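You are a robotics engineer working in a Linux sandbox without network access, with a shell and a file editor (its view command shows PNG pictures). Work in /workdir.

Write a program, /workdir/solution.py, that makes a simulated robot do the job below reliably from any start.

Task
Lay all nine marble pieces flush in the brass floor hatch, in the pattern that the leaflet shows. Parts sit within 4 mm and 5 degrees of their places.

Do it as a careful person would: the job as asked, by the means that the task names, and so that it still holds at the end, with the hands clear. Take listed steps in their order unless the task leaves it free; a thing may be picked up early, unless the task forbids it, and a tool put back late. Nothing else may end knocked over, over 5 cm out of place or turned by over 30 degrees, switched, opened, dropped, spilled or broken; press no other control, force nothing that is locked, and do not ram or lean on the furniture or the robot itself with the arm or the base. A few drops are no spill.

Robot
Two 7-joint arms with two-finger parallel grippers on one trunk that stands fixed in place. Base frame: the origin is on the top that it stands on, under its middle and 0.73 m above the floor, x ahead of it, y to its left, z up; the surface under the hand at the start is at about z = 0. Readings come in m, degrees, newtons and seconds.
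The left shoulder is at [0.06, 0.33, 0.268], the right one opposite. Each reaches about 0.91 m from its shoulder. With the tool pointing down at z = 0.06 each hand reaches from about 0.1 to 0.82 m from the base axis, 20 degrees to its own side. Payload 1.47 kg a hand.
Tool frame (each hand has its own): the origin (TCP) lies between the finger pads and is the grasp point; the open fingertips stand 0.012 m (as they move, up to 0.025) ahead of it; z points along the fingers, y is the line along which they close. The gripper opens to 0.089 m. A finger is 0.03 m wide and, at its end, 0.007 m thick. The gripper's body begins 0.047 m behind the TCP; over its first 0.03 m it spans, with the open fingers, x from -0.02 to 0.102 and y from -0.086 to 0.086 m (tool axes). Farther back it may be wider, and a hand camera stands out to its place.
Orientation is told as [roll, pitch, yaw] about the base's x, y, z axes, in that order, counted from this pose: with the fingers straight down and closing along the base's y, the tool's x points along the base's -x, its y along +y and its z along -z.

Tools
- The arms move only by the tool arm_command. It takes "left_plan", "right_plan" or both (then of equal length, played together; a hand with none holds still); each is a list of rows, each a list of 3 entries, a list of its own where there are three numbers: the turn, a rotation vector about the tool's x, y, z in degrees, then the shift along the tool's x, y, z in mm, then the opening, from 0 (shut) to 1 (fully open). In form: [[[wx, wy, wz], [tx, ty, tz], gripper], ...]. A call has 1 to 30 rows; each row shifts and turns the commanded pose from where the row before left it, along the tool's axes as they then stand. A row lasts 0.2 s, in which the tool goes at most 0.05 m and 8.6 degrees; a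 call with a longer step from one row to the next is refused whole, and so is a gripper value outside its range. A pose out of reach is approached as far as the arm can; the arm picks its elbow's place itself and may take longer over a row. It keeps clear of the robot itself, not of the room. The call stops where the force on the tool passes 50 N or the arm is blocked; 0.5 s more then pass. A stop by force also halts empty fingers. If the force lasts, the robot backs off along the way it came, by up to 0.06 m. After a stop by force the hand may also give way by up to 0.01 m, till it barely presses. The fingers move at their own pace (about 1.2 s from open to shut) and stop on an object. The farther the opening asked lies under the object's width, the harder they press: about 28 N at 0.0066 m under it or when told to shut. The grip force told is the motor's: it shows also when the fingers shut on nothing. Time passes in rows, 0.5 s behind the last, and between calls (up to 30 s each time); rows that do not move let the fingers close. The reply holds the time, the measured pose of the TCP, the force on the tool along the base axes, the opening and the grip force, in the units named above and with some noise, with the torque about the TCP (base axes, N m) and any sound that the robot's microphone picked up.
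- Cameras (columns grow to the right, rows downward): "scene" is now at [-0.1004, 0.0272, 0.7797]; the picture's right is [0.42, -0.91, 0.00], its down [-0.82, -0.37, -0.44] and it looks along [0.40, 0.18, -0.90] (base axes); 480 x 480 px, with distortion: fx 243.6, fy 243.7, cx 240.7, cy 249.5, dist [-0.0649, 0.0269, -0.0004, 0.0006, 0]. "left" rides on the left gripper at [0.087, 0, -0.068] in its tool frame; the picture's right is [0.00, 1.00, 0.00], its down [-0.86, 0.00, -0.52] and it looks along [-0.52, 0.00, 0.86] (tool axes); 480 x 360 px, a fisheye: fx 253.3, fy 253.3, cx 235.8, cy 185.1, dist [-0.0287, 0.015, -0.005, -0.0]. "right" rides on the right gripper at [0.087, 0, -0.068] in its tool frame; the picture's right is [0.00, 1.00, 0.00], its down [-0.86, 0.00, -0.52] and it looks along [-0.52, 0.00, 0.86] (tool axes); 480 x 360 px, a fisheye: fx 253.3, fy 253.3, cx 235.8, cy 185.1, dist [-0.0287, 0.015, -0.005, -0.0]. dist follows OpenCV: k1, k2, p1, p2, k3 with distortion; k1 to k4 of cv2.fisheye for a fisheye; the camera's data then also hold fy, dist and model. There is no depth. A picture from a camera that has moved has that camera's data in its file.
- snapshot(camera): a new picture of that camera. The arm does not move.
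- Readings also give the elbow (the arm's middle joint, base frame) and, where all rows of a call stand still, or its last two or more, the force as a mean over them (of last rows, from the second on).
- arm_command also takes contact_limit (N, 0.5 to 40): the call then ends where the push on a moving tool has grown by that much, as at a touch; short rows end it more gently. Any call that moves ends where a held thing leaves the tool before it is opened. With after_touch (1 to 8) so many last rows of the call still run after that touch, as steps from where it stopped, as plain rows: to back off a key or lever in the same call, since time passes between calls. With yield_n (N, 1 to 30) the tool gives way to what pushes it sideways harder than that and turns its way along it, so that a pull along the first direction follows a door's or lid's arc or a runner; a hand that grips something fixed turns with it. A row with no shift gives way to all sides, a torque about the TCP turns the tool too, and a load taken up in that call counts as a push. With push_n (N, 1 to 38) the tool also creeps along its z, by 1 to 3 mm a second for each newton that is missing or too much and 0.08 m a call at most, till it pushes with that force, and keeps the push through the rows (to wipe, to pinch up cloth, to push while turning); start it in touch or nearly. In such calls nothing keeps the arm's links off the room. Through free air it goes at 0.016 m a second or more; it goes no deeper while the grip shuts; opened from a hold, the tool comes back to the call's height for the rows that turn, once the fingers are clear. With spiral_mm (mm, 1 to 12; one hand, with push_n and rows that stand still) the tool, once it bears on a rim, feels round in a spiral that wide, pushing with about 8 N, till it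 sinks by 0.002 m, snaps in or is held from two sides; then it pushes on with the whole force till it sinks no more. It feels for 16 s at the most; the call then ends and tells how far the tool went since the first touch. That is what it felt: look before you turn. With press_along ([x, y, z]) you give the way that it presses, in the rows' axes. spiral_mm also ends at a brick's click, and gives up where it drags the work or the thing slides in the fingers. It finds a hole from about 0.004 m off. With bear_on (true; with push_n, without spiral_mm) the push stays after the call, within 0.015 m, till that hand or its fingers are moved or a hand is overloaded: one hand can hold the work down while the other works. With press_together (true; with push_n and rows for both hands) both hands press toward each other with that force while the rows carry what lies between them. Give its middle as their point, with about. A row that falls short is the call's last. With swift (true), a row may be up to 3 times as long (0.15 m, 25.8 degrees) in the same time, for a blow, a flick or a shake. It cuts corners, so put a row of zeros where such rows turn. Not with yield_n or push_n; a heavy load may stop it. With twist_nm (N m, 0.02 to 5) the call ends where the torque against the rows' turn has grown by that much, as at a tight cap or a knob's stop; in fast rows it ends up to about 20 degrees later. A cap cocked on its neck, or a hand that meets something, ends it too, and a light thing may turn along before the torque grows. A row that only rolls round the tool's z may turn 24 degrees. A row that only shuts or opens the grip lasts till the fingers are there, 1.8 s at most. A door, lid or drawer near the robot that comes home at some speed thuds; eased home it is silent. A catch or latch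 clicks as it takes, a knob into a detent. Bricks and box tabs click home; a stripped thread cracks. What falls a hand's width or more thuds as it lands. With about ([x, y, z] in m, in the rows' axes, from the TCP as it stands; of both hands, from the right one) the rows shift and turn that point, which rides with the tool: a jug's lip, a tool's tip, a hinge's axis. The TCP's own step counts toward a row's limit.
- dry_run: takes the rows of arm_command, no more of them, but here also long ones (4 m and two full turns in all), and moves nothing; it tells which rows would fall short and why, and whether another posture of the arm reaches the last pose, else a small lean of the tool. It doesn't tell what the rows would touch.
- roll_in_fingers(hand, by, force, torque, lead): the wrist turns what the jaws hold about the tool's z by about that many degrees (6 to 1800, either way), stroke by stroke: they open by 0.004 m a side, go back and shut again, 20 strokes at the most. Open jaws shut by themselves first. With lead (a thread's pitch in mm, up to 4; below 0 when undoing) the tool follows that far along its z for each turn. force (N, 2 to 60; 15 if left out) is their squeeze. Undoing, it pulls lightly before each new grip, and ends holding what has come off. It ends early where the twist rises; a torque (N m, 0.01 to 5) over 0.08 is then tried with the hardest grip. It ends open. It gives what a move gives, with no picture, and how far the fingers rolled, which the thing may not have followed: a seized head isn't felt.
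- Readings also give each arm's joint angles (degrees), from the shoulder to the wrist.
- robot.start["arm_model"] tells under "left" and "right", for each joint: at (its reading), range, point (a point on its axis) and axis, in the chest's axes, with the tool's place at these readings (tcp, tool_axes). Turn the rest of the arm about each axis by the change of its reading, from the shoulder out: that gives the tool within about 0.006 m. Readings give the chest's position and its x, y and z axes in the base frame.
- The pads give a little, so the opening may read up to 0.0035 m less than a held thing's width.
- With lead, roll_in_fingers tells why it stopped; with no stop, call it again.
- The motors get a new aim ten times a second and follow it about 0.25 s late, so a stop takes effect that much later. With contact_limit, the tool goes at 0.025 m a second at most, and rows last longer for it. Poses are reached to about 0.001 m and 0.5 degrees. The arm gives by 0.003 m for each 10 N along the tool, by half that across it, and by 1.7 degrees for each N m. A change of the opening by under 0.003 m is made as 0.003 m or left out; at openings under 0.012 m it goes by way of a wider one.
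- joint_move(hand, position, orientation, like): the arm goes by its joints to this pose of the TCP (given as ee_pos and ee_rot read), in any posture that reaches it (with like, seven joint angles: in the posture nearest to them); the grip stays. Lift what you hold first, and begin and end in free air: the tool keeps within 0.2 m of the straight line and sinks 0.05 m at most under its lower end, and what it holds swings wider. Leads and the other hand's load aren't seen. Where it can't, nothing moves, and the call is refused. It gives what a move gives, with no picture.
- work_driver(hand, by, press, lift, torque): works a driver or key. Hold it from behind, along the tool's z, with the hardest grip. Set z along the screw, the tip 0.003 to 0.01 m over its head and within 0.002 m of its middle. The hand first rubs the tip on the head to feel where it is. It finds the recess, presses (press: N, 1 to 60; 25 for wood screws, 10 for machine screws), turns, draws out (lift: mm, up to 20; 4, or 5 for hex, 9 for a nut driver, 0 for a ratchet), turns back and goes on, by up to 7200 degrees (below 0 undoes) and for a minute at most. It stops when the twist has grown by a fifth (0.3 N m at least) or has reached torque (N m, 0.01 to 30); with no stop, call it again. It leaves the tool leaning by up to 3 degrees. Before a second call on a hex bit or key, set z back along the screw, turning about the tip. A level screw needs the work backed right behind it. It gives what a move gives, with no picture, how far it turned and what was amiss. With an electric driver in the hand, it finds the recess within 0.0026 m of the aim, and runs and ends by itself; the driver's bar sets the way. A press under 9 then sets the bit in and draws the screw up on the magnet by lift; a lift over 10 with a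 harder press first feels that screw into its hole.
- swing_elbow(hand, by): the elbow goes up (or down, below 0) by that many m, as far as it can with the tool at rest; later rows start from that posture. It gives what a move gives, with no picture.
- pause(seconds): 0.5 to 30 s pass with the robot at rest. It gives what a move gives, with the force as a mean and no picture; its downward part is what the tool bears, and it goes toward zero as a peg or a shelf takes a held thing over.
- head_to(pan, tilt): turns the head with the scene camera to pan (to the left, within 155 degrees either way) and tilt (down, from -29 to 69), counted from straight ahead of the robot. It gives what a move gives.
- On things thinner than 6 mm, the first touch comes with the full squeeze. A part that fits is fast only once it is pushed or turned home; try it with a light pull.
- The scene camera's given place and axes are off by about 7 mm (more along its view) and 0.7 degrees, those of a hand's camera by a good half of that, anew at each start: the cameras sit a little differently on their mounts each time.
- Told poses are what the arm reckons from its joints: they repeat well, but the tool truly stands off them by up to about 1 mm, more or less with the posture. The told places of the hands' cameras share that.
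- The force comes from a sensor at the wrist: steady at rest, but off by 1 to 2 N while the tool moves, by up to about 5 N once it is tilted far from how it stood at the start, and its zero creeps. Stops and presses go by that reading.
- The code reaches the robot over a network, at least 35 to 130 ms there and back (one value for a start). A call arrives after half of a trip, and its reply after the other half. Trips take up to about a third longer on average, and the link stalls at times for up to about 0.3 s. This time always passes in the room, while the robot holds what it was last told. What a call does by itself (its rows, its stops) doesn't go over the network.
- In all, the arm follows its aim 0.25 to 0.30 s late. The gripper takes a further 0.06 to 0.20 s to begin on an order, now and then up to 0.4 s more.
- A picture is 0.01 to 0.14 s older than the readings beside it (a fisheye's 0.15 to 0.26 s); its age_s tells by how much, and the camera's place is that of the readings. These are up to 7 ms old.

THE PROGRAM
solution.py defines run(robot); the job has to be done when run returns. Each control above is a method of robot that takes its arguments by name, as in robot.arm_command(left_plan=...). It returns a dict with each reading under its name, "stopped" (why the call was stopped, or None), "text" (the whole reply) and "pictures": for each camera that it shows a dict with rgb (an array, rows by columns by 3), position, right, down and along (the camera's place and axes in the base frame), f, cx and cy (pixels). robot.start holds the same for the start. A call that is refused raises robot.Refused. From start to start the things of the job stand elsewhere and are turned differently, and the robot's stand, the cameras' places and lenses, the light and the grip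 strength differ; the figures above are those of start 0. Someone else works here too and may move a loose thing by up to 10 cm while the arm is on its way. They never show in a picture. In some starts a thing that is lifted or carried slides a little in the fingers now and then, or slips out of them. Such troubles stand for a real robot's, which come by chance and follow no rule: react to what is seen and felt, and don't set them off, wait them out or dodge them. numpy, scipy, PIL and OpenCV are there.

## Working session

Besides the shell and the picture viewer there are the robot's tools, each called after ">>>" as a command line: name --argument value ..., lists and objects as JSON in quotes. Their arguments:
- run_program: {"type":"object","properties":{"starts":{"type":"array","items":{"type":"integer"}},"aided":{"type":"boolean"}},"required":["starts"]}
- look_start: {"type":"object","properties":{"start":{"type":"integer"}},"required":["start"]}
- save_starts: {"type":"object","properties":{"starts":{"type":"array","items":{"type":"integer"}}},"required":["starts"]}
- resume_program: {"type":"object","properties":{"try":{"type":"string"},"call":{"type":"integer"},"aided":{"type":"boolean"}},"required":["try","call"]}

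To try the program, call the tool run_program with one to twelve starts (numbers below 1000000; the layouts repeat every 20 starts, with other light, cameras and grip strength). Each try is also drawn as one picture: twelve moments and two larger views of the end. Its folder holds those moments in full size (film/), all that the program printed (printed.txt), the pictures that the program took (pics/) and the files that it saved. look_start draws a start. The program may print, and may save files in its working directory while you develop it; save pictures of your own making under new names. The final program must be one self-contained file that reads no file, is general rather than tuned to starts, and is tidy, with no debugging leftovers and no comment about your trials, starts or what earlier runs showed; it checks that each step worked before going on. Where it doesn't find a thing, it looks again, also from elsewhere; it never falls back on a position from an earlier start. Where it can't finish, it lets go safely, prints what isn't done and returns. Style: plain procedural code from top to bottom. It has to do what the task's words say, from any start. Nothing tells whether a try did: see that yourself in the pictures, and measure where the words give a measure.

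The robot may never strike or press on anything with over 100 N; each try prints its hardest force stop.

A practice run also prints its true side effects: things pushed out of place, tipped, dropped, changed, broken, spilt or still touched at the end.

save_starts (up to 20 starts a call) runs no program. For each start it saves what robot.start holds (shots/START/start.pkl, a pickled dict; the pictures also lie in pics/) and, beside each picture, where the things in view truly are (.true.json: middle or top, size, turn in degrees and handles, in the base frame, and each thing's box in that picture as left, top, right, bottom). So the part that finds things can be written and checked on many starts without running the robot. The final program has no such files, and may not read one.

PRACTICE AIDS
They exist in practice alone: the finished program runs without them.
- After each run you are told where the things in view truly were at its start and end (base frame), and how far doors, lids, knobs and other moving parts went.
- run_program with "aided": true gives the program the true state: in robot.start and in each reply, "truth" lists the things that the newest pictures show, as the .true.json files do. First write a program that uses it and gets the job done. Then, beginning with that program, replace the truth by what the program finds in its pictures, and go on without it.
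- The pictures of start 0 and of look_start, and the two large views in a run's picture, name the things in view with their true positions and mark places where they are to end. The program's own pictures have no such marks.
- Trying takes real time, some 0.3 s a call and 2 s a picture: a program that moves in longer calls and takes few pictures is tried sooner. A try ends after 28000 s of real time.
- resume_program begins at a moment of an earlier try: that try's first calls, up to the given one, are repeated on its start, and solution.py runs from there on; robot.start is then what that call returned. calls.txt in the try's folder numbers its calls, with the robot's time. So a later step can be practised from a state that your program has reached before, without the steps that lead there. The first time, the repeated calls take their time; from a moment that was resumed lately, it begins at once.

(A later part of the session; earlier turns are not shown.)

>>> run_program --starts '[20,24,25,26,27,31,32,34,35,38]' --aided true

```text
start 20: the program ran to its end; ended at 664 s after 457 calls; force stops 1, the hardest at 54 N; side effects: none; picture: runs/018_start20/film.png
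truly, at the start (base frame, m): floor hatch middle [0.324, 0.23, 0.011], turned -178.0 degrees; amber border strip middle [0.185, 0.489, 0.016], turned -101.0 degrees; white marble tile middle [0.172, 0.068, 0.016], turned -86.0 degrees; amber border strip middle [0.24, 0.479, 0.016], turned 79.0 degrees; black marble tile middle [0.343, -0.112, 0.015], turned 175.0 degrees; amber border strip middle [0.295, 0.469, 0.016], turned -101.0 degrees; white marble tile middle [0.357, 0.019, 0.016], turned -15.0 degrees; amber border strip middle [0.367, 0.461, 0.016], turned -88.0 degrees; black marble tile middle [0.148, -0.054, 0.014], turned 2.0 degrees; amber diamond middle [0.243, -0.012, 0.016], turned 94.0 degrees; leaflet middle [0.553, 0.169, 0.133], turned -92.0 degrees; blue parts board middle [0.255, -0.005, 0.004], turned -90.0 degrees; blue parts board middle [0.268, 0.474, 0.004], turned -101.0 degrees
truly, at the end (base frame, m): floor hatch middle [0.324, 0.23, 0.011], turned -178.0 degrees; amber border strip middle [0.326, 0.167, 0.014], turned 2.0 degrees; white marble tile middle [0.297, 0.255, 0.014], turned 92.0 degrees; amber border strip middle [0.261, 0.227, 0.014], turned -88.0 degrees; black marble tile middle [0.299, 0.203, 0.014], turned -178.0 degrees; amber border strip middle [0.387, 0.233, 0.014], turned 92.0 degrees; white marble tile middle [0.351, 0.205, 0.014], turned -88.0 degrees; amber border strip middle [0.322, 0.293, 0.014], turned -178.0 degrees; black marble tile middle [0.349, 0.256, 0.014], turned 3.0 degrees; amber diamond middle [0.323, 0.229, 0.014], turned 48.0 degrees; blue parts board middle [0.268, 0.474, 0.004], turned -101.0 degrees; yellow napkin middle [0.237, 0.842, 0.023], its own corners [[0.224, 0.852, 0.007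], [0.273, 0.777, 0.005], [0.242, 0.806, 0.046], [0.25, 0.894, 0.005]], 15% lying open; white linen tub middle [0.25, 0.845, 0.015], turned -90.0 degrees

start 24: the program ran to its end; ended at 529 s after 377 calls; force stops 0; side effects: none; picture: runs/018_start24/film.png
truly, at the start (base frame, m): floor hatch middle [0.3, 0.215, 0.011], turned -90.0 degrees; amber border strip middle [0.22, 0.458, 0.016], turned -96.0 degrees; white marble tile middle [0.238, 0.022, 0.016], turned 26.0 degrees; amber border strip middle [0.276, 0.452, 0.016], turned 84.0 degrees; black marble tile middle [0.348, -0.095, 0.016], turned -179.0 degrees; amber border strip middle [0.404, 0.519, 0.016], turned 20.0 degrees; white marble tile middle [0.377, -0.008, 0.016], turned -36.0 degrees; amber border strip middle [0.428, 0.378, 0.008], turned 76.0 degrees; black marble tile middle [0.222, -0.116, 0.013], turned 150.0 degrees; amber diamond middle [0.311, -0.008, 0.016], turned -96.0 degrees; leaflet middle [0.603, 0.173, 0.133], turned -93.0 degrees; blue parts board middle [0.311, -0.008, 0.004], turned -96.0 degrees; blue parts board middle [0.303, 0.449, 0.004], turned -96.0 degrees
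truly, at the end (base frame, m): floor hatch middle [0.3, 0.215, 0.011], turned -90.0 degrees; amber border strip middle [0.363, 0.216, 0.014], turned 90.0 degrees; white marble tile middle [0.274, 0.241, 0.014], turned 90.0 degrees; amber border strip middle [0.237, 0.215, 0.014], turned -90.0 degrees; black marble tile middle [0.274, 0.189, 0.014], turned -180.0 degrees; amber border strip middle [0.3, 0.152, 0.014], turned 0.0 degrees; white marble tile middle [0.326, 0.189, 0.014], turned -90.0 degrees; amber border strip middle [0.3, 0.278, 0.014], turned -180.0 degrees; black marble tile middle [0.326, 0.241, 0.014], turned 0.0 degrees; amber diamond middle [0.3, 0.216, 0.014], turned 45.0 degrees; blue parts board middle [0.304, 0.449, 0.004], turned -96.0 degrees; yellow napkin middle [0.287, 0.842, 0.023], its own corners [[0.274, 0.852, 0.007], [0.323, 0.777, 0.005], [0.292, 0.806, 0.046], [0.3, 0.894, 0.005]], 15% lying open; white linen tub middle [0.3, 0.845, 0.015], turned -90.0 degrees

start 25: the program ran to its end; ended at 573 s after 404 calls; force stops 0; side effects: none; picture: runs/018_start25/film.png
truly, at the start (base frame, m): floor hatch middle [0.31, 0.108, 0.011], turned -96.0 degrees; amber border strip middle [0.243, 0.346, 0.016], turned -77.0 degrees; white marble tile middle [0.225, -0.054, 0.016], turned -36.0 degrees; amber border strip middle [0.296, 0.38, 0.016], turned -75.0 degrees; black marble tile middle [0.393, -0.195, 0.016], turned 41.0 degrees; amber border strip middle [0.352, 0.372, 0.016], turned -77.0 degrees; white marble tile middle [0.338, -0.031, 0.016], turned -62.0 degrees; amber border strip middle [0.432, 0.414, 0.015], turned -91.0 degrees; black marble tile middle [0.193, -0.191, 0.014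], turned 123.0 degrees; amber diamond middle [0.305, -0.105, 0.016], turned -90.0 degrees; leaflet middle [0.588, 0.083, 0.133], turned -95.0 degrees; blue parts board middle [0.305, -0.105, 0.004], turned -90.0 degrees; blue parts board middle [0.325, 0.366, 0.004], turned -77.0 degrees
truly, at the end (base frame, m): floor hatch middle [0.31, 0.108, 0.011], turned -96.0 degrees; amber border strip middle [0.304, 0.045, 0.014], turned -6.0 degrees; white marble tile middle [0.286, 0.136, 0.014], turned 84.0 degrees; amber border strip middle [0.247, 0.114, 0.014], turned -96.0 degrees; black marble tile middle [0.281, 0.084, 0.014], turned 174.0 degrees; amber border strip middle [0.373, 0.101, 0.014], turned 84.0 degrees; white marble tile middle [0.333, 0.079, 0.014], turned -96.0 degrees; amber border strip middle [0.316, 0.171, 0.014], turned 174.0 degrees; black marble tile middle [0.338, 0.131, 0.014], turned -6.0 degrees; amber diamond middle [0.309, 0.107, 0.014], turned 132.0 degrees; yellow napkin middle [0.287, 0.742, 0.023], its own corners [[0.274, 0.752, 0.007], [0.323, 0.677, 0.005], [0.292, 0.706, 0.046], [0.3, 0.794, 0.005]], 15% lying open; white linen tub middle [0.3, 0.745, 0.015], turned -90.0 degrees; blue parts board middle [0.325, 0.366, 0.004], turned -77.0 degrees

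start 26: the program ran to its end; ended at 590 s after 404 calls; force stops 0; side effects: none; picture: runs/018_start26/film.png
truly, at the start (base frame, m): floor hatch middle [0.358, 0.168, 0.011], turned -90.0 degrees; amber border strip middle [0.23, 0.423, 0.016], turned -92.0 degrees; white marble tile middle [0.24, 0.016, 0.016], turned 5.0 degrees; amber border strip middle [0.285, 0.421, 0.016], turned 88.0 degrees; black marble tile middle [0.415, -0.1, 0.015], turned 71.0 degrees; amber border strip middle [0.341, 0.418, 0.016], turned -92.0 degrees; white marble tile middle [0.376, -0.011, 0.016], turned 14.0 degrees; amber border strip middle [0.411, 0.38, 0.016], turned -118.0 degrees; black marble tile middle [0.221, -0.155, 0.015], turned 128.0 degrees; amber diamond middle [0.305, -0.038, 0.016], turned -85.0 degrees; blue parts board middle [0.305, -0.038, 0.004], turned -85.0 degrees; leaflet middle [0.597, 0.128, 0.133], turned -89.0 degrees; blue parts board middle [0.313, 0.42, 0.004], turned -92.0 degrees
truly, at the end (base frame, m): floor hatch middle [0.358, 0.168, 0.011], turned -90.0 degrees; amber border strip middle [0.359, 0.104, 0.014], turned 0.0 degrees; white marble tile middle [0.331, 0.194, 0.014], turned 90.0 degrees; amber border strip middle [0.294, 0.167, 0.014], turned -90.0 degrees; black marble tile middle [0.332, 0.141, 0.014], turned -180.0 degrees; amber border strip middle [0.421, 0.168, 0.014], turned 90.0 degrees; white marble tile middle [0.384, 0.142, 0.014], turned -90.0 degrees; amber border strip middle [0.357, 0.231, 0.014], turned -180.0 degrees; black marble tile middle [0.382, 0.193, 0.014], turned 1.0 degrees; amber diamond middle [0.357, 0.168, 0.014], turned -44.0 degrees; blue parts board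 middle [0.313, 0.42, 0.004], turned -92.0 degrees; yellow napkin middle [0.287, 0.792, 0.023], its own corners [[0.274, 0.802, 0.007], [0.323, 0.727, 0.005], [0.292, 0.756, 0.046], [0.3, 0.844, 0.005]], 15% lying open; white linen tub middle [0.3, 0.795, 0.015], turned -90.0 degrees

start 27: the program ran to its end; ended at 600 s after 426 calls; force stops 0; side effects: none; picture: runs/018_start27/film.png
truly, at the start (base frame, m): floor hatch middle [0.3, 0.165, 0.011], turned -90.0 degrees; amber border strip middle [0.23, 0.366, 0.016], turned -90.0 degrees; white marble tile middle [0.27, 0.031, 0.016], turned 177.0 degrees; amber border strip middle [0.286, 0.367, 0.016], turned 90.0 degrees; black marble tile middle [0.393, -0.11, 0.016], turned 141.0 degrees; amber border strip middle [0.335, 0.468, 0.015], turned 88.0 degrees; white marble tile middle [0.367, 0.027, 0.016], turned 134.0 degrees; amber border strip middle [0.398, 0.367, 0.016], turned -90.0 degrees; black marble tile middle [0.189, -0.114, 0.013], turned -178.0 degrees; amber diamond middle [0.306, -0.053, 0.016], turned -91.0 degrees; leaflet middle [0.569, 0.115, 0.133], turned -86.0 degrees; blue parts board middle [0.306, -0.053, 0.004], turned -91.0 degrees; blue parts board middle [0.314, 0.367, 0.004], turned -90.0 degrees
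truly, at the end (base frame, m): floor hatch middle [0.3, 0.165, 0.011], turned -90.0 degrees; amber border strip middle [0.3, 0.102, 0.014], turned 0.0 degrees; white marble tile middle [0.274, 0.191, 0.014], turned 90.0 degrees; amber border strip middle [0.237, 0.164, 0.014], turned -90.0 degrees; black marble tile middle [0.274, 0.139, 0.014], turned -180.0 degrees; amber border strip middle [0.363, 0.165, 0.014], turned 90.0 degrees; white marble tile middle [0.326, 0.139, 0.014], turned -90.0 degrees; amber border strip middle [0.3, 0.228, 0.014], turned 180.0 degrees; black marble tile middle [0.326, 0.191, 0.014], turned 0.0 degrees; amber diamond middle [0.3, 0.166, 0.014], turned 45.0 degrees; yellow napkin middle [0.287, 0.792, 0.023], its own corners [[0.274, 0.802, 0.007], [0.323, 0.727, 0.005], [0.292, 0.756, 0.046], [0.3, 0.844, 0.005]], 15% lying open; white linen tub middle [0.3, 0.795, 0.015], turned -90.0 degrees; blue parts board middle [0.314, 0.367, 0.004], turned -90.0 degrees

start 31: the program ran to its end; ended at 654 s after 432 calls; force stops 0; side effects: none; picture: runs/018_start31/film.png
truly, at the start (base frame, m): floor hatch middle [0.311, 0.159, 0.011], turned 80.0 degrees; amber border strip middle [0.208, 0.345, 0.016], turned -101.0 degrees; white marble tile middle [0.283, 0.007, 0.016], turned 122.0 degrees; amber border strip middle [0.287, 0.38, 0.016], turned 90.0 degrees; black marble tile middle [0.401, -0.154, 0.016], turned -1.0 degrees; amber border strip middle [0.343, 0.38, 0.016], turned -90.0 degrees; white marble tile middle [0.368, -0.025, 0.016], turned -85.0 degrees; amber border strip middle [0.399, 0.38, 0.016], turned -90.0 degrees; black marble tile middle [0.187, -0.151, 0.012], turned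 -177.0 degrees; amber diamond middle [0.212, 0.005, 0.016], turned 80.0 degrees; leaflet middle [0.59, 0.226, 0.133], turned -86.0 degrees; blue parts board middle [0.304, -0.056, 0.004], turned -89.0 degrees; blue parts board middle [0.315, 0.38, 0.004], turned -90.0 degrees
truly, at the end (base frame, m): floor hatch middle [0.311, 0.159, 0.011], turned 80.0 degrees; amber border strip middle [0.3, 0.097, 0.014], turned -10.0 degrees; white marble tile middle [0.29, 0.19, 0.014], turned 80.0 degrees; amber border strip middle [0.249, 0.17, 0.014], turned -100.0 degrees; black marble tile middle [0.281, 0.138, 0.014], turned 170.0 degrees; amber border strip middle [0.373, 0.148, 0.014], turned 80.0 degrees; white marble tile middle [0.332, 0.129, 0.014], turned -100.0 degrees; amber border strip middle [0.323, 0.221, 0.014], turned 170.0 degrees; black marble tile middle [0.341, 0.18, 0.014], turned -11.0 degrees; amber diamond middle [0.312, 0.16, 0.014], turned 125.0 degrees; yellow napkin middle [0.287, 0.792, 0.023], its own corners [[0.274, 0.802, 0.007], [0.323, 0.727, 0.005], [0.292, 0.756, 0.046], [0.3, 0.844, 0.005]], 15% lying open; blue parts board middle [0.315, 0.38, 0.004], turned -90.0 degrees; white linen tub middle [0.3, 0.795, 0.015], turned -90.0 degrees

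start 32: the program ran to its end; ended at 556 s after 386 calls; force stops 0; side effects: none; picture: runs/018_start32/film.png
truly, at the start (base frame, m): floor hatch middle [0.338, 0.17, 0.011], turned 168.0 degrees; amber border strip middle [0.235, 0.398, 0.016], turned -88.0 degrees; white marble tile middle [0.211, 0.001, 0.016], turned 146.0 degrees; amber border strip middle [0.291, 0.4, 0.016], turned 92.0 degrees; black marble tile middle [0.369, -0.15, 0.016], turned -26.0 degrees; amber border strip middle [0.347, 0.402, 0.016], turned -88.0 degrees; white marble tile middle [0.414, -0.009, 0.014], turned -143.0 degrees; amber border strip middle [0.431, 0.436, 0.015], turned 85.0 degrees; black marble tile middle [0.223, -0.142, 0.016], turned 14.0 degrees; amber diamond middle [0.305, -0.055, 0.016], turned -90.0 degrees; leaflet middle [0.602, 0.169, 0.133], turned -89.0 degrees; blue parts board middle [0.305, -0.055, 0.004], turned -90.0 degrees; blue parts board middle [0.319, 0.401, 0.004], turned -88.0 degrees
truly, at the end (base frame, m): floor hatch middle [0.338, 0.17, 0.011], turned 168.0 degrees; amber border strip middle [0.324, 0.108, 0.014], turned -12.0 degrees; white marble tile middle [0.318, 0.201, 0.014], turned 78.0 degrees; amber border strip middle [0.276, 0.183, 0.014], turned -102.0 degrees; black marble tile middle [0.306, 0.15, 0.014], turned 168.0 degrees; amber border strip middle [0.399, 0.156, 0.014], turned 78.0 degrees; white marble tile middle [0.357, 0.139, 0.014], turned -102.0 degrees; amber border strip middle [0.351, 0.232, 0.014], turned 168.0 degrees; black marble tile middle [0.368, 0.19, 0.014], turned -12.0 degrees; amber diamond middle [0.338, 0.171, 0.014], turned 123.0 degrees; yellow napkin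 middle [0.287, 0.792, 0.023], its own corners [[0.274, 0.802, 0.007], [0.323, 0.727, 0.005], [0.292, 0.756, 0.046], [0.3, 0.844, 0.005]], 15% lying open; blue parts board middle [0.319, 0.401, 0.004], turned -88.0 degrees; white linen tub middle [0.3, 0.795, 0.015], turned -90.0 degrees

start 34: the program ran to its end; ended at 647 s after 462 calls; force stops 0; side effects: none; picture: runs/018_start34/film.png
truly, at the start (base frame, m): floor hatch middle [0.343, 0.173, 0.011], turned -92.0 degrees; amber border strip middle [0.231, 0.38, 0.016], turned -90.0 degrees; white marble tile middle [0.247, -0.001, 0.016], turned 106.0 degrees; amber border strip middle [0.286, 0.408, 0.016], turned -91.0 degrees; black marble tile middle [0.395, -0.135, 0.016], turned 86.0 degrees; amber border strip middle [0.343, 0.38, 0.016], turned -90.0 degrees; white marble tile middle [0.418, -0.024, 0.014], turned 88.0 degrees; amber border strip middle [0.399, 0.38, 0.016], turned -90.0 degrees; black marble tile middle [0.178, -0.228, 0.008], turned -2.0 degrees; amber diamond middle [0.305, -0.044, 0.016], turned -97.0 degrees; leaflet middle [0.59, 0.199, 0.133], turned -83.0 degrees; blue parts board middle [0.305, -0.044, 0.004], turned -97.0 degrees; blue parts board middle [0.315, 0.38, 0.004], turned -90.0 degrees
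truly, at the end (base frame, m): floor hatch middle [0.343, 0.173, 0.011], turned -92.0 degrees; amber border strip middle [0.34, 0.11, 0.014], turned -2.0 degrees; white marble tile middle [0.318, 0.2, 0.014], turned 88.0 degrees; amber border strip middle [0.28, 0.175, 0.014], turned -92.0 degrees; black marble tile middle [0.316, 0.148, 0.014], turned 178.0 degrees; amber border strip middle [0.406, 0.17, 0.014], turned 88.0 degrees; white marble tile middle [0.368, 0.146, 0.014], turned -92.0 degrees; amber border strip middle [0.346, 0.236, 0.014], turned 177.0 degrees; black marble tile middle [0.37, 0.197, 0.014], turned -3.0 degrees; amber diamond middle [0.343, 0.173, 0.014], turned 133.0 degrees; yellow napkin middle [0.287, 0.792, 0.023], its own corners [[0.274, 0.802, 0.007], [0.323, 0.727, 0.005], [0.292, 0.756, 0.046], [0.3, 0.844, 0.005]], 15% lying open; blue parts board middle [0.315, 0.38, 0.004], turned -90.0 degrees; white linen tub middle [0.3, 0.795, 0.015], turned -90.0 degrees

start 35: the program ran to its end; ended at 573 s after 424 calls; force stops 0; side effects: none; picture: runs/018_start35/film.png
truly, at the start (base frame, m): floor hatch middle [0.3, 0.215, 0.011], turned -90.0 degrees; amber border strip middle [0.2, 0.485, 0.015], turned 110.0 degrees; white marble tile middle [0.228, 0.014, 0.016], turned 63.0 degrees; amber border strip middle [0.287, 0.43, 0.016], turned 90.0 degrees; black marble tile middle [0.389, -0.054, 0.016], turned 43.0 degrees; amber border strip middle [0.343, 0.43, 0.016], turned -90.0 degrees; white marble tile middle [0.399, 0.073, 0.016], turned -148.0 degrees; amber border strip middle [0.421, 0.377, 0.016], turned 98.0 degrees; black marble tile middle [0.205, -0.094, 0.015], turned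 80.0 degrees; amber diamond middle [0.294, -0.007, 0.016], turned 152.0 degrees; leaflet middle [0.598, 0.21, 0.133], turned -85.0 degrees; blue parts board middle [0.304, 0.003, 0.004], turned -95.0 degrees; blue parts board middle [0.315, 0.43, 0.004], turned -90.0 degrees
truly, at the end (base frame, m): floor hatch middle [0.3, 0.215, 0.011], turned -90.0 degrees; amber border strip middle [0.3, 0.152, 0.014], turned 0.0 degrees; white marble tile middle [0.274, 0.241, 0.014], turned 90.0 degrees; amber border strip middle [0.237, 0.214, 0.014], turned -90.0 degrees; black marble tile middle [0.275, 0.189, 0.014], turned 180.0 degrees; amber border strip middle [0.363, 0.215, 0.014], turned 90.0 degrees; white marble tile middle [0.326, 0.189, 0.014], turned -90.0 degrees; amber border strip middle [0.3, 0.278, 0.014], turned -180.0 degrees; black marble tile middle [0.326, 0.241, 0.014], turned 0.0 degrees; amber diamond middle [0.301, 0.215, 0.014], turned -135.0 degrees; blue parts board middle [0.315, 0.43, 0.004], turned -90.0 degrees; yellow napkin middle [0.287, 0.842, 0.023], its own corners [[0.274, 0.852, 0.007], [0.323, 0.777, 0.005], [0.292, 0.806, 0.046], [0.3, 0.894, 0.005]], 15% lying open; white linen tub middle [0.3, 0.845, 0.015], turned -90.0 degrees

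start 38: the program ran to its end; ended at 559 s after 388 calls; force stops 0; side effects: none; picture: runs/018_start38/film.png
truly, at the start (base frame, m): floor hatch middle [0.309, 0.133, 0.011], turned -94.0 degrees; amber border strip middle [0.231, 0.33, 0.016], turned -90.0 degrees; white marble tile middle [0.275, -0.017, 0.016], turned 41.0 degrees; amber border strip middle [0.287, 0.33, 0.016], turned 90.0 degrees; black marble tile middle [0.396, -0.205, 0.016], turned 37.0 degrees; amber border strip middle [0.343, 0.33, 0.016], turned -90.0 degrees; white marble tile middle [0.394, -0.014, 0.016], turned -99.0 degrees; amber border strip middle [0.42, 0.315, 0.016], turned -68.0 degrees; black marble tile middle [0.243, -0.2, 0.016], turned 113.0 degrees; amber diamond middle [0.305, -0.105, 0.016], turned -90.0 degrees; leaflet middle [0.598, 0.1, 0.133], turned -89.0 degrees; blue parts board middle [0.305, -0.105, 0.004], turned -90.0 degrees; blue parts board middle [0.315, 0.33, 0.004], turned -90.0 degrees
truly, at the end (base frame, m): floor hatch middle [0.309, 0.133, 0.011], turned -94.0 degrees; amber border strip middle [0.304, 0.07, 0.014], turned -4.0 degrees; white marble tile middle [0.284, 0.16, 0.014], turned 87.0 degrees; amber border strip middle [0.246, 0.136, 0.014], turned -94.0 degrees; black marble tile middle [0.281, 0.108, 0.014], turned 176.0 degrees; amber border strip middle [0.372, 0.129, 0.014], turned 86.0 degrees; white marble tile middle [0.333, 0.105, 0.014], turned -94.0 degrees; amber border strip middle [0.312, 0.196, 0.014], turned 176.0 degrees; black marble tile middle [0.336, 0.155, 0.014], turned -4.0 degrees; amber diamond middle [0.309, 0.133, 0.014], turned 131.0 degrees; yellow napkin middle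 [0.287, 0.742, 0.023], its own corners [[0.274, 0.752, 0.007], [0.323, 0.677, 0.005], [0.292, 0.706, 0.046], [0.3, 0.794, 0.005]], 15% lying open; white linen tub middle [0.3, 0.745, 0.015], turned -90.0 degrees; blue parts board middle [0.315, 0.33, 0.004], turned -90.0 degrees
```

```bash
cd /workdir; W=210 ./ev 018
```

```text
== 20
#292 best_plan ((0), (6)) -> (0, left, [5.9 -0.0 22.0|y180.0 r0.0 p-15.0], None) 
#310 set_aside (left, black, [-0.0 0.0 23.0|y180.0 r0.0 p-15.0]) -> None ((black, [180.4 -99.2 15.7|y2.2 r-0.2 p0.3]))
#341 pick (left, 0, [0.0 0.0 23.9|y0.0]) -> None 
#368 search (diamond) -> None 
#368 best_plan ((0), (8)) -> None 
#368 best_drag (diamond, [596.0 125.6 16.1|y3.4 r-26.8 p-10.5], ((strip, [262.3 228.0 14.0|y-87.2]), (strip, [387.1 234.1 14.0|y92.8]), (strip, [321.6 293.5 14.0|y-177.2]), (strip, [327.7 168.6 14.0|y2.8]), (wh
   #370 arm_command left [0.5509, 0.2137, 0.1281] w 0.0 F [-2.7, 0.4, 2.6] the force on the tool passed its limit at 54 N (the readings are from after the []
#370 drag_clear (0) -> None 
#414 search (diamond) -> None 
END calls 457 real 847 laid [1, 0, 2, 3, 5, 4, 7, 6, 8]
== 24
   #68 arm_command left [0.2718, 0.4253, 0.0772] w 0.0129 F [-0.1, 0.0, -0.4] the held thing left the tool; the commanded pose is now the measured one []
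#74 search (strip) -> None 
END calls 377 real 715 laid [1, 0, 3, 2, 5, 4, 7, 6, 8]
== 25
#63 pick (left, 7, [0.0 0.0 23.9|y0.0]) -> None 
   #159 dry left hand would fall short: row 8 (row 8: the arm would meet the robot's body; short by 0.009 m and 3.0 degrees; another posture of the arm reaches the last pose)
   #160 dry left hand would fall short: row 12 (row 12: the arm would meet the robot's body; short by 0.009 m and 3.0 degrees; another posture of the arm reaches the last pose)
   #161 dry left hand would fall short: row 9 (row 9: the arm would meet the robot's body; short by 0.009 m and 3.0 degrees; another posture of the arm reaches the last pose)
   #162 dry left hand would fall short: row 13 (row 13: the arm would meet the robot's body; short by 0.009 m and 3.0 degrees; another posture of the arm reaches the last pose)
   #163 dry left hand would fall short: row 13 (row 13: the arm would meet the robot's body; short by 0.009 m and 3.0 degrees; another posture of the arm reaches the last pose)
   #164 dry left hand would fall short: row 17 (row 17: the arm would meet the robot's body; short by 0.009 m and 3.0 degrees; another posture of the arm reaches the last pose)
#316 best_plan ((0), (6)) -> (0, right, [-0.0 -5.9 22.0|y90.0 r0.0 p-15.0], None) 
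#339 set_aside (right, black, [-0.5 0.0 23.0|y90.0 r15.1 p0.0]) -> None ((black, [210.1 -179.0 16.4|y123.8 r0.0 p0.1]))
END calls 404 real 779 laid [1, 0, 2, 3, 5, 4, 7, 6, 8]
== 26
#131 pick (left, 6, [0.0 0.0 23.9|y0.0]) -> None 
#338 pick (right, 0, [0.0 0.0 23.9|y0.0]) -> None 
#344 search (diamond) -> None 
   #360 arm_command right [0.3361, 0.0005, 0.0791] w 0.0148 F [-0.3, 0.4, -0.2] the held thing left the tool; the commanded pose is now the measured one []
#366 search (diamond) -> None 
END calls 404 real 776 laid [1, 0, 3, 2, 5, 4, 7, 6, 8]
== 27
#303 pick (right, 0, [0.0 0.0 21.9|y0.0]) -> None 
#312 pick (right, 1, [0.0 0.0 21.9|y0.0]) -> None 
#321 pick (right, 1, [0.0 0.0 21.9|y90.0]) -> None 
#330 pick (right, 1, [0.0 0.0 21.9|y180.0]) -> None 
   #331 dry right hand would fall short: row 11 (row 11: joint 4, 7 at its end (1 is at the shoulder); short by 0.028 m and 8.0 degrees; another posture of the arm reaches the last pose)
   #332 dry right hand would fall short: row 15 (row 15: joint 4, 7 at its end (1 is at the shoulder); short by 0.028 m and 8.0 degrees; another posture of the arm reaches the last pose)
   #333 dry right hand would fall short: row 13 (row 13: joint 4, 7 at its end (1 is at the shoulder); short by 0.028 m and 8.0 degrees; another posture of the arm reaches the last pose)
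   #334 dry right hand would fall short: row 17 (row 17: joint 4, 7 at its end (1 is at the shoulder); short by 0.028 m and 8.0 degrees; another posture of the arm reaches the last pose)
   #335 dry right hand would fall short: row 17 (row 17: the arm would meet the robot's body; short by 0.032 m and 9.0 degrees; another posture of the arm reaches the last pose)
   #336 dry right hand would fall short: row 21 (row 21: joint 4, 7 at its end (1 is at the shoulder); short by 0.028 m and 8.0 degrees; another posture of the arm reaches the last pose)
#350 pick (right, 1, [12.0 0.0 21.9|y0.0]) -> None 
#382 pick (right, 0, [0.0 0.0 23.9|y0.0]) -> None 
#388 search (diamond) -> None 
END calls 426 real 806 laid [1, 0, 2, 3, 5, 4, 7, 6, 8]
== 31
   #69 arm_command left [0.2757, 0.3189, 0.077] w 0.0121 F [0.0, 0.0, 0.2] the held thing left the tool; the commanded pose is now the measured one []
#75 search (strip) -> None 
#169 best_plan ((5), (3)) -> (5, left, [-12.5 0.0 25.1|y180.0 r0.0 p30.0], None) 
#187 set_aside (left, strip, [-1.4 0.0 27.2|y180.0 r0.0 p30.3]) -> None ((strip, [269.4 369.5 17.0|y-100.2 r-0.2 p0.1]))
   #236 arm_command left [0.2868, 0.0963, 0.078] w 0.0371 F [-0.1, 0.1, 0.0] the held thing left the tool; the commanded pose is now the measured one []
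#242 search (white) -> None 
#388 pick (right, 0, [0.0 0.0 23.9|y0.0]) -> None 
#394 search (diamond) -> None 
END calls 432 real 843 laid [1, 0, 2, 3, 5, 4, 7, 6, 8]
== 32
   #120 dry left hand would fall short: row 11 (row 11: the arm would meet the robot's body; short by 0.008 m and 2.0 degrees; another posture of the arm reaches the last pose)
   #121 dry left hand would fall short: row 15 (row 15: the arm would meet the robot's body; short by 0.008 m and 2.0 degrees; another posture of the arm reaches the last pose)
   #122 dry left hand would fall short: row 12 (row 12: the arm would meet the robot's body; short by 0.008 m and 2.0 degrees; another posture of the arm reaches the last pose)
   #123 dry left hand would fall short: row 16 (row 16: the arm would meet the robot's body; short by 0.008 m and 2.0 degrees; another posture of the arm reaches the last pose)
   #124 dry left hand would fall short: row 16 (row 16: the arm would meet the robot's body; short by 0.008 m and 2.0 degrees; another posture of the arm reaches the last pose)
   #125 dry left hand would fall short: row 20 (row 20: the arm would meet the robot's body; short by 0.008 m and 2.0 degrees; another posture of the arm reaches the last pose)
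   #280 arm_command left [0.3609, -0.1131, 0.0775] w 0.0371 F [-0.2, 0.1, 0.1] the held thing left the tool; the commanded pose is now the measured one []
#286 search (black) -> None 
END calls 386 real 742 laid [1, 0, 2, 3, 5, 4, 7, 6, 8]
== 34
#48 calibrate (left) -> False ({left:[2.8 0.5 7.6|y0.1 r-0.1 p-0.1], right:[3.7 0.4 4.9|y0.0 r-0.5 p-0.0]}, [341.9 170.4 22.0|y-2.6], [496.5 182.8 0.0|y7.1])
   #89 arm_command left [0.2843, 0.2524, 0.0779] w 0.0125 F [-0.1, -0.1, 0.3] the held thing left the tool; the commanded pose is now the measured one []
#95 search (strip) -> None 
   #190 dry left hand would fall short: row 8 (row 8: the arm would meet the robot's body; short by 0.01 m and 3.0 degrees; another posture of the arm reaches the last pose)
   #191 dry left hand would fall short: row 12 (row 12: the arm would meet the robot's body; short by 0.01 m and 3.0 degrees; another posture of the arm reaches the last pose)
   #192 dry left hand would fall short: row 9 (row 9: the arm would meet the robot's body; short by 0.01 m and 3.0 degrees; another posture of the arm reaches the last pose)
   #193 dry left hand would fall short: row 13 (row 13: the arm would meet the robot's body; short by 0.01 m and 3.0 degrees; another posture of the arm reaches the last pose)
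   #194 dry left hand would fall short: row 13 (row 13: the arm would meet the robot's body; short by 0.01 m and 3.0 degrees; another posture of the arm reaches the last pose)
   #195 dry left hand would fall short: row 17 (row 17: the arm would meet the robot's body; short by 0.01 m and 3.0 degrees; another posture of the arm reaches the last pose)
#337 best_plan ((0), (6)) -> (0, right, [5.9 -0.0 22.0|y180.0 r0.0 p-15.0], None) 
   #355 arm_command right [0.2094, -0.2077, 0.0767] w 0.0368 F [0.1, 0.1, 0.5] the held thing left the tool; the commanded pose is now the measured one []
#355 set_aside (right, black, [-0.0 0.0 22.2|y180.0 r0.0 p-15.0]) -> None ((diamond, [304.9 -44.2 15.8|y-7.1]))
#361 search (black) -> None 
#361 best_plan ((1), (6)) -> (1, right, [0.0 5.9 22.0|y-90.0 r0.0 p-15.0], None) 
#379 set_aside (right, black, [-0.1 0.0 23.5|y-90.0 r-15.0 p0.0]) -> None ((black, [225.9 -187.5 8.0|y0.5]))
   #418 arm_command right [0.3042, -0.0442, 0.0658] w 0.0141 F [-0.3, 0.1, 0.5] the held thing left the tool; the commanded pose is now the measured one []
#424 search (diamond) -> None 
END calls 462 real 846 laid [1, 0, 2, 3, 5, 4, 7, 6, 8]
== 35
#155 pick (left, 4, [0.0 0.0 23.9|y0.0]) -> None 
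#161 search (strip) -> None 
#324 search (black) -> None 
END calls 424 real 757 laid [1, 0, 2, 3, 5, 4, 6, 7, 8]
== 38
#159 pick (left, 5, [0.0 0.0 23.9|y0.0]) -> None 
#169 pick (left, 5, [0.0 0.0 23.9|y180.0]) -> None 
#363 seat (right, diamond, [306.6 131.8 48.9|y-138.4 r0.1 p2.0]) -> False 
END calls 388 real 740 laid [1, 0, 2, 3, 5, 4, 7, 6, 8]
```

```bash
cd /workdir; cat > q <<'EOF'
#!/bin/bash
# q RUN START fromcall tocall
W=${W:-230} /workdir/p $1 $2 | awk -v a=$3 -v b=$4 '{ if (match($0,/#[0-9]+/)) { n=substr($0,RSTART+1,RLENGTH-1)+0 } if (n>=a && n<=b) print }'
EOF
chmod +x q; ./q 018 20 336 420; cat dev.py
```

```text
#336 press_home (left, 6) -> True 
#336 snug (left, 6) -> True 
#336 lay (left, black, [0.4 0.0 21.7|y90.0 r0.2 p0.0], 6) -> None (1, 0, 2, 3, 5, 4, 7, 6)
#336 advance () -> None ====================
#336 best_plan ((0), (8)) -> (0, left, [0.0 0.0 23.9|y0.0], 8) 
   #339 TRUTH [('black', (0.349, 0.256, 0.014), 3.0, 0)]
#339 sight_piece ((view339), 0) -> True ([242.2 -11.8 19.4|y3.9], 0.9372)
#341 note_pieces ((view341), arr) -> None ()
#341 sight_piece ((view339, view341), 0) -> False ([242.4 -11.0 17.6|y3.5], 0.8755)
#341 pick (left, 0, [0.0 0.0 23.9|y0.0]) -> None 
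#341 advance () -> None ====================
#347 note_pieces ((view344, view347), arr) -> None ()
#353 note_pieces ((view350, view353), arr) -> None ()
#359 raise_elbow (left) -> None [16.1, -51.0, -15.5, 153.1, 8.4, 75.1, -86.2]
#365 raise_elbow (left) -> None [6.1, -49.3, -7.9, 152.8, 14.4, 76.0, -92.4]
#368 note_pieces ((view356, view362, view368)) -> None ((diamond, [596.0 125.6 16.1|y3.4 r-26.8 p-10.5]))
#368 search (diamond) -> None 
#368 best_plan ((0), (8)) -> None 
#368 best_drag (diamond, [596.0 125.6 16.1|y3.4 r-26.8 p-10.5], ((strip, [262.3 228.0 14.0|y-87.2]), (strip, [387.1 234.1 14.0|y92.8]), (strip, [321.6 293.5 14.0|y-177.2]), (strip, [327.7 168.6 14.0|y2.8]), (white, [298.5 254.8 14
   #370 arm_command left [0.5509, 0.2137, 0.1281] w 0.0 F [-2.7, 0.4, 2.6] the force on the tool passed its limit at 54 N (the readings are from after the []
#370 drag_clear (0) -> None 
#370 advance () -> None ====================
   #373 TRUTH [('leaflet', (0.604, 0.139, 0.133), -90.0, 0)]
#376 note_pieces ((view373, view376), arr) -> None ()
#382 note_pieces ((view379, view382), arr) -> None ()
#388 raise_elbow (left) -> None [14.9, -50.9, -14.5, 152.9, 8.9, 75.3, -86.8]
#394 raise_elbow (left) -> None [4.8, -49.6, -7.0, 152.9, 15.1, 76.8, -92.9]
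#397 note_pieces ((view385, view391, view397)) -> None ()
#400 raise_elbow (left) -> None [-40.6, -37.3, -12.4, 137.0, -7.6, 79.6, -139.1]
#402 raise_elbow (right) -> None [-5.5, -48.3, 12.9, 142.7, 9.7, 85.1, -87.9]
#411 raise_elbow (right) -> None [-2.6, -49.0, -1.4, 152.5, 19.5, 78.3, -97.5]
#414 note_pieces ((view405, view408, view414)) -> None ((diamond, [242.4 -13.2 16.0|y3.5]))
#414 search (diamond) -> None 
#414 best_plan ((0), (8)) -> (0, left, [0.0 0.0 23.9|y90.0], 8) 
#417 raise_elbow (right) -> None [-32.9, -38.6, -17.9, 136.8, -11.1, 80.6, -135.3]
#419 raise_elbow (left) -> None [0.5, -47.7, 9.0, 142.9, 6.7, 84.5, -84.0]
import pickle,glob,time,json
from PIL import Image
for f in sorted(glob.glob('/workdir/src/[a-z]_*.py')): exec(compile(open(f).read(),f,'exec'))
DOWN=np.diag([-1.,1,-1,1])
def tool_of(r,h):
    a=r[h+'_ee_rot']; return pose(*r[h+'_ee_pos'],yaw=a[2],pitch=a[1],roll=a[0])@DOWN
def lview(l,mount=np.eye(4)):
    h=l['hand']
    if h=='scene': return make_view(l['pic'])
    return make_view(l['pic'],mount,tool_of(l['r'],h),l['r'][h+'_gripper_width'])
def draw(view,items,S=3,crop=None,mask=True):
    im=cv2.resize(view['image'],None,fx=S,fy=S,interpolation=cv2.INTER_CUBIC).clip(0,255).astype(np.uint8)
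    if mask:
        c,_=cv2.findContours(cv2.resize(view['clear'],None,fx=S,fy=S,interpolation=cv2.INTER_NEAREST),cv2.RETR_LIST,cv2.CHAIN_APPROX_NONE); cv2.drawContours(im,c,-1,(0,160,255),1)
    for edges,T in items:
        e=trace(view,edges,T,3)[3]
        for u in to_pixels(view,apply(T,e[:,0])): cv2.circle(im,tuple(np.round(((u+0.5)*S-0.5)*8).astype(int)),8,(0,255,0),-1,cv2.LINE_AA,3)
    if crop:
        u=(to_pixels(view,items[0][1][:3,3])*S).astype(int); im=np.pad(im,((crop,crop),(crop,crop),(0,0))); u=np.clip(u,0,[im.shape[1]-2*crop,im.shape[0]-2*crop]); im=im[u[1]:u[1]+2*crop,u[0]:u[0]+2*crop]
    return im
def sheet(ims,n,name='v/a.png'):
    ims=list(ims); ims+=[ims[0]*0]*(-len(ims)%n)
    Image.fromarray(np.vstack([np.hstack(ims[i:i+n]) for i in range(0,len(ims),n)])).save('/workdir/'+name)
def desc(T):
    e=Rotation.from_matrix(T[:3,:3]).as_euler('xyz',degrees=True)
    return '[%.2f %.2f %.2f] yaw %.2f roll %.2f pitch %.2f'%(*(T[:3,3]*1000),e[2],e[0],e[1])
KIND={'amber border strip':'strip','white marble tile':'white','black marble tile':'black','amber diamond':'diamond'}
def load(run):
    L=pickle.load(open(glob.glob('/workdir/runs/%s*/log.pkl'%run)[0],'rb'))
    for l in L: l['pic']['rgb']=cv2.imdecode(l['pic']['rgb'],1)
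    return {l['n']:l for l in L}
def kview(l): return dict(lview(l,l['known']['mount'].get(l['hand'],np.eye(4))),brass=l['known'].get('brass',{}).get(l['hand'],1.13))
def zoom(l,u,v,r=50,S=8,g=0.6):
    im=np.pad(l['pic']['rgb'],((r,r),(r,r),(0,0)))[v:v+2*r,u:u+2*r].astype(np.float32)
    return (255*(cv2.resize(im,None,fx=S,fy=S,interpolation=cv2.INTER_CUBIC).clip(0,255)/255)**g).astype(np.uint8)
```

```bash
cd /workdir; ./q 018 27 292 365 | grep -v " dry "; echo; ./q 018 38 150 180
```

```text
#292 creep (left, ([299.2 163.8 39.2|y44.8]), 6) -> True [-0.2 -0.3 17.0|y44.9 r-0.1 p-0.2] w0.0000[2.1, 3.4, 0.3]
#293 snug (left, 7) -> True 
#293 lay (left, black, [0.2 0.0 21.5|y-90.0], 7) -> None (1, 0, 2, 3, 5, 4, 7)
#293 advance () -> None ====================
#293 best_plan ((0), (6)) -> (0, right, [0.0 0.0 21.9|y0.0], 6) 
#296 raise_elbow (left) -> None [-31.8, -38.9, -18.4, 136.6, -11.9, 81.2, -134.3]
#298 raise_elbow (right) -> None [-10.4, -49.0, 15.9, 142.5, 12.1, 85.7, -90.9]
   #301 TRUTH [('black', (0.274, 0.139, 0.014), -180.0, 0)]
#301 sight_piece ((view301), 0) -> True ([188.9 -113.5 10.1|y-177.7 r0.6 p10.7], 0.8997)
   #303 TRUTH [('black', (0.142, -0.15, 0.008), 162.0, 0)]
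#303 note_pieces ((view303), arr) -> None ((diamond, [306.4 -53.7 16.1|y-0.4]), (black, [150.1 -144.1 7.3|y163.8]))
#303 sight_piece ((view301, view303), 0) -> False ([234.9 7.2 12.3|y89.9], 0.4488)
#303 pick (right, 0, [0.0 0.0 21.9|y0.0]) -> None 
#303 advance () -> None ====================
#303 best_plan ((1), (6)) -> (1, right, [0.0 0.0 21.9|y0.0], 6) 
#306 sight_piece ((view306), 1) -> True ([142.7 -149.4 6.7|y162.6], 0.856)
#308 sight_piece ((view306, view308), 1) -> True ([143.1 -149.5 6.7|y162.6], 0.86)
#310 sight_piece ((view306, view308, view310), 1) -> True ([143.2 -149.7 6.9|y162.8], 0.8501)
#311 creep (right, ([143.2 -149.7 43.9|y162.8]), 4, 0.015) -> False [-156.3 -314.5 42.8|y163.1 r0.2 p-0.2] w0.0588[0.2, 0.1, -0.2]
#312 pick (right, 1, [0.0 0.0 21.9|y0.0]) -> None 
#312 advance () -> None ====================
#312 best_plan ((1), (6)) -> (1, right, [0.0 0.0 21.9|y90.0], 6) 
#315 sight_piece ((view315), 1) -> True ([142.5 -149.9 6.1|y162.6], 0.9368)
#317 sight_piece ((view315, view317), 1) -> True ([142.5 -149.8 6.3|y162.6], 0.9081)
#319 sight_piece ((view315, view317, view319), 1) -> True ([142.6 -149.6 6.5|y162.4], 0.8971)
#320 creep (right, ([142.6 -149.6 43.9|y-107.6]), 4, 0.015) -> False [-156.2 -314.7 43.8|y-107.1 r0.1 p-0.2] w0.0588[0.3, 0.2, -0.2]
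#321 pick (right, 1, [0.0 0.0 21.9|y90.0]) -> None 
#321 advance () -> None ====================
#321 best_plan ((1), (6)) -> (1, right, [0.0 0.0 21.9|y180.0], 6) 
#324 sight_piece ((view324), 1) -> True ([141.9 -150.3 8.5|y162.3], 0.8543)
#326 sight_piece ((view324, view326), 1) -> True ([142.8 -149.9 6.7|y162.7], 0.869)
#328 sight_piece ((view324, view326, view328), 1) -> True ([142.7 -149.6 7.3|y162.7], 0.8028)
#329 creep (right, ([142.7 -149.6 43.9|y-17.3]), 4, 0.015) -> False [-155.6 -314.6 44.6|y-17.1 r0.2 p0.0] w0.0588[0.0, 0.1, -0.3]
#330 pick (right, 1, [0.0 0.0 21.9|y180.0]) -> None 
#330 advance () -> None ====================
#330 best_plan ((1), (6)) -> (1, right, [0.0 0.0 21.9|y-90.0], 6) 
#339 raise_elbow (right) -> None [-42.4, -37.4, -10.9, 137.1, -6.9, 79.5, -140.0]
#339 advance () -> None ====================
#339 best_plan ((1), (6)) -> (1, right, [12.0 0.0 21.9|y0.0], 6) 
#341 raise_elbow (right) -> None [-4.6, -48.3, 12.0, 142.7, 9.2, 85.0, -87.3]
#344 sight_piece ((view344), 1) -> True ([143.2 -149.0 6.5|y162.8], 0.9413)
#346 sight_piece ((view344, view346), 1) -> True ([143.0 -149.2 6.2|y162.7], 0.9213)
#348 sight_piece ((view344, view346, view348), 1) -> True ([143.1 -149.6 6.8|y162.6], 0.8935)
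#349 creep (right, ([131.7 -146.0 43.9|y162.6]), 4, 0.015) -> False [-167.7 -310.2 46.4|y163.0 r-0.1 p0.0] w0.0588[0.1, 0.1, -0.2]
#350 pick (right, 1, [12.0 0.0 21.9|y0.0]) -> None 
#350 advance () -> None ====================
#350 best_plan ((1), (6)) -> (1, right, [0.0 0.0 21.9|y90.0], 6) 
#353 sight_piece ((view353), 1) -> True ([142.2 -150.0 6.3|y162.4], 0.9394)
#355 sight_piece ((view353, view355), 1) -> True ([142.4 -149.7 5.9|y162.6], 0.8657)
#357 sight_piece ((view353, view355, view357), 1) -> True ([142.3 -149.8 6.3|y162.4], 0.8437)
#358 creep (right, ([142.3 -149.8 43.9|y-107.6]), 4, 0.015) -> True [-156.7 -315.2 21.9|y-107.3] w0.0588[0.1, 0.0, -0.3]
#359 creep (right, ([142.3 -149.8 29.9|y-107.6])) -> True [-157.1 -315.2 7.9|y-107.3] w0.0588[0.1, -0.1, -0.3]
#361 pick (right, 1, [0.0 0.0 21.9|y90.0]) -> [0.4 0.0 22.0|y90.0] 
   #364 TRUTH [('black', (0.326, 0.189, 0.049), 0.0, 0)]
#364 sight_held (view364, black, [0.4 0.0 22.0|y90.0]) -> [0.1 -0.3 22.5|y89.8] 
#364 follow_hatch (view364) -> True [300.6 165.2 21.8|y0.2]

#150 snug (left, 2) -> True 
#150 lay (left, strip, [-0.0 0.0 23.1|y0.0 r0.0 p0.4], 2) -> None (1, 0, 2)
#150 advance () -> None ====================
#150 best_plan ((5), (3)) -> (5, left, [0.0 0.0 23.9|y0.0], 3) 
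   #153 TRUTH [('strip', (0.312, 0.195, 0.014), 177.0, 0)]
#153 sight_piece ((view153), 5) -> True ([230.4 329.3 17.2|y-90.0], 0.7655)
#155 sight_piece ((view153, view155), 5) -> True ([230.6 329.1 16.5|y-90.0], 0.8341)
#157 sight_piece ((view153, view155, view157), 5) -> True ([230.5 329.1 16.6|y-90.0], 0.86)
#158 creep (left, ([230.5 329.1 53.9|y-90.0]), 4, 0.015) -> False [-88.9 192.4 86.6|y-114.4 r-0.2 p-0.1] w0.0339[0.0, -0.2, 0.2]
#159 pick (left, 5, [0.0 0.0 23.9|y0.0]) -> None 
#159 advance () -> None ====================
#159 best_plan ((5), (3)) -> (5, left, [0.0 0.0 23.9|y180.0], 3) 
#162 sight_piece ((view162), 5) -> True ([230.3 329.3 15.9|y-89.9], 0.7597)
#164 sight_piece ((view162, view164), 5) -> True ([230.4 329.2 16.2|y-89.9], 0.8445)
#166 sight_piece ((view162, view164, view166), 5) -> True ([230.3 329.2 16.4|y-90.0], 0.846)
#167 creep (left, ([230.3 329.2 53.9|y90.0]), 4, 0.015) -> True [-89.6 191.3 31.8|y93.4 r0.0 p0.2] w0.0339[0.2, -0.1, 0.3]
#168 creep (left, ([230.3 329.2 39.9|y90.0])) -> True [-89.0 192.8 27.1|y93.4 r0.1 p0.0] w0.0339[0.2, -0.1, 0.0]
#169 pick (left, 5, [0.0 0.0 23.9|y180.0]) -> None 
#169 advance () -> None ====================
#169 best_plan ((5), (3)) -> (5, left, [-30.0 0.0 23.9|y0.0], 3) 
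#172 sight_piece ((view172), 5) -> True ([230.2 329.5 16.5|y-90.0], 0.6781)
#174 sight_piece ((view172, view174), 5) -> True ([230.3 329.5 16.0|y-90.0], 0.7821)
#176 sight_piece ((view172, view174, view176), 5) -> True ([230.0 329.1 15.8|y-90.2], 0.7675)
#177 creep (left, ([230.1 359.1 53.9|y-90.2]), 4, 0.015) -> True [-91.4 221.9 31.5|y-87.0 r0.1 p0.0] w0.0339[0.5, -0.4, -0.1]
#178 creep (left, ([230.1 359.1 39.9|y-90.2])) -> True [-90.7 222.5 17.7|y-86.9 r0.1 p0.1] w0.0339[0.4, -0.4, 0.1]
#180 pick (left, 5, [-30.0 0.0 23.9|y0.0]) -> [-30.5 0.0 23.6|y0.0 r0.0 p-0.1] 
```

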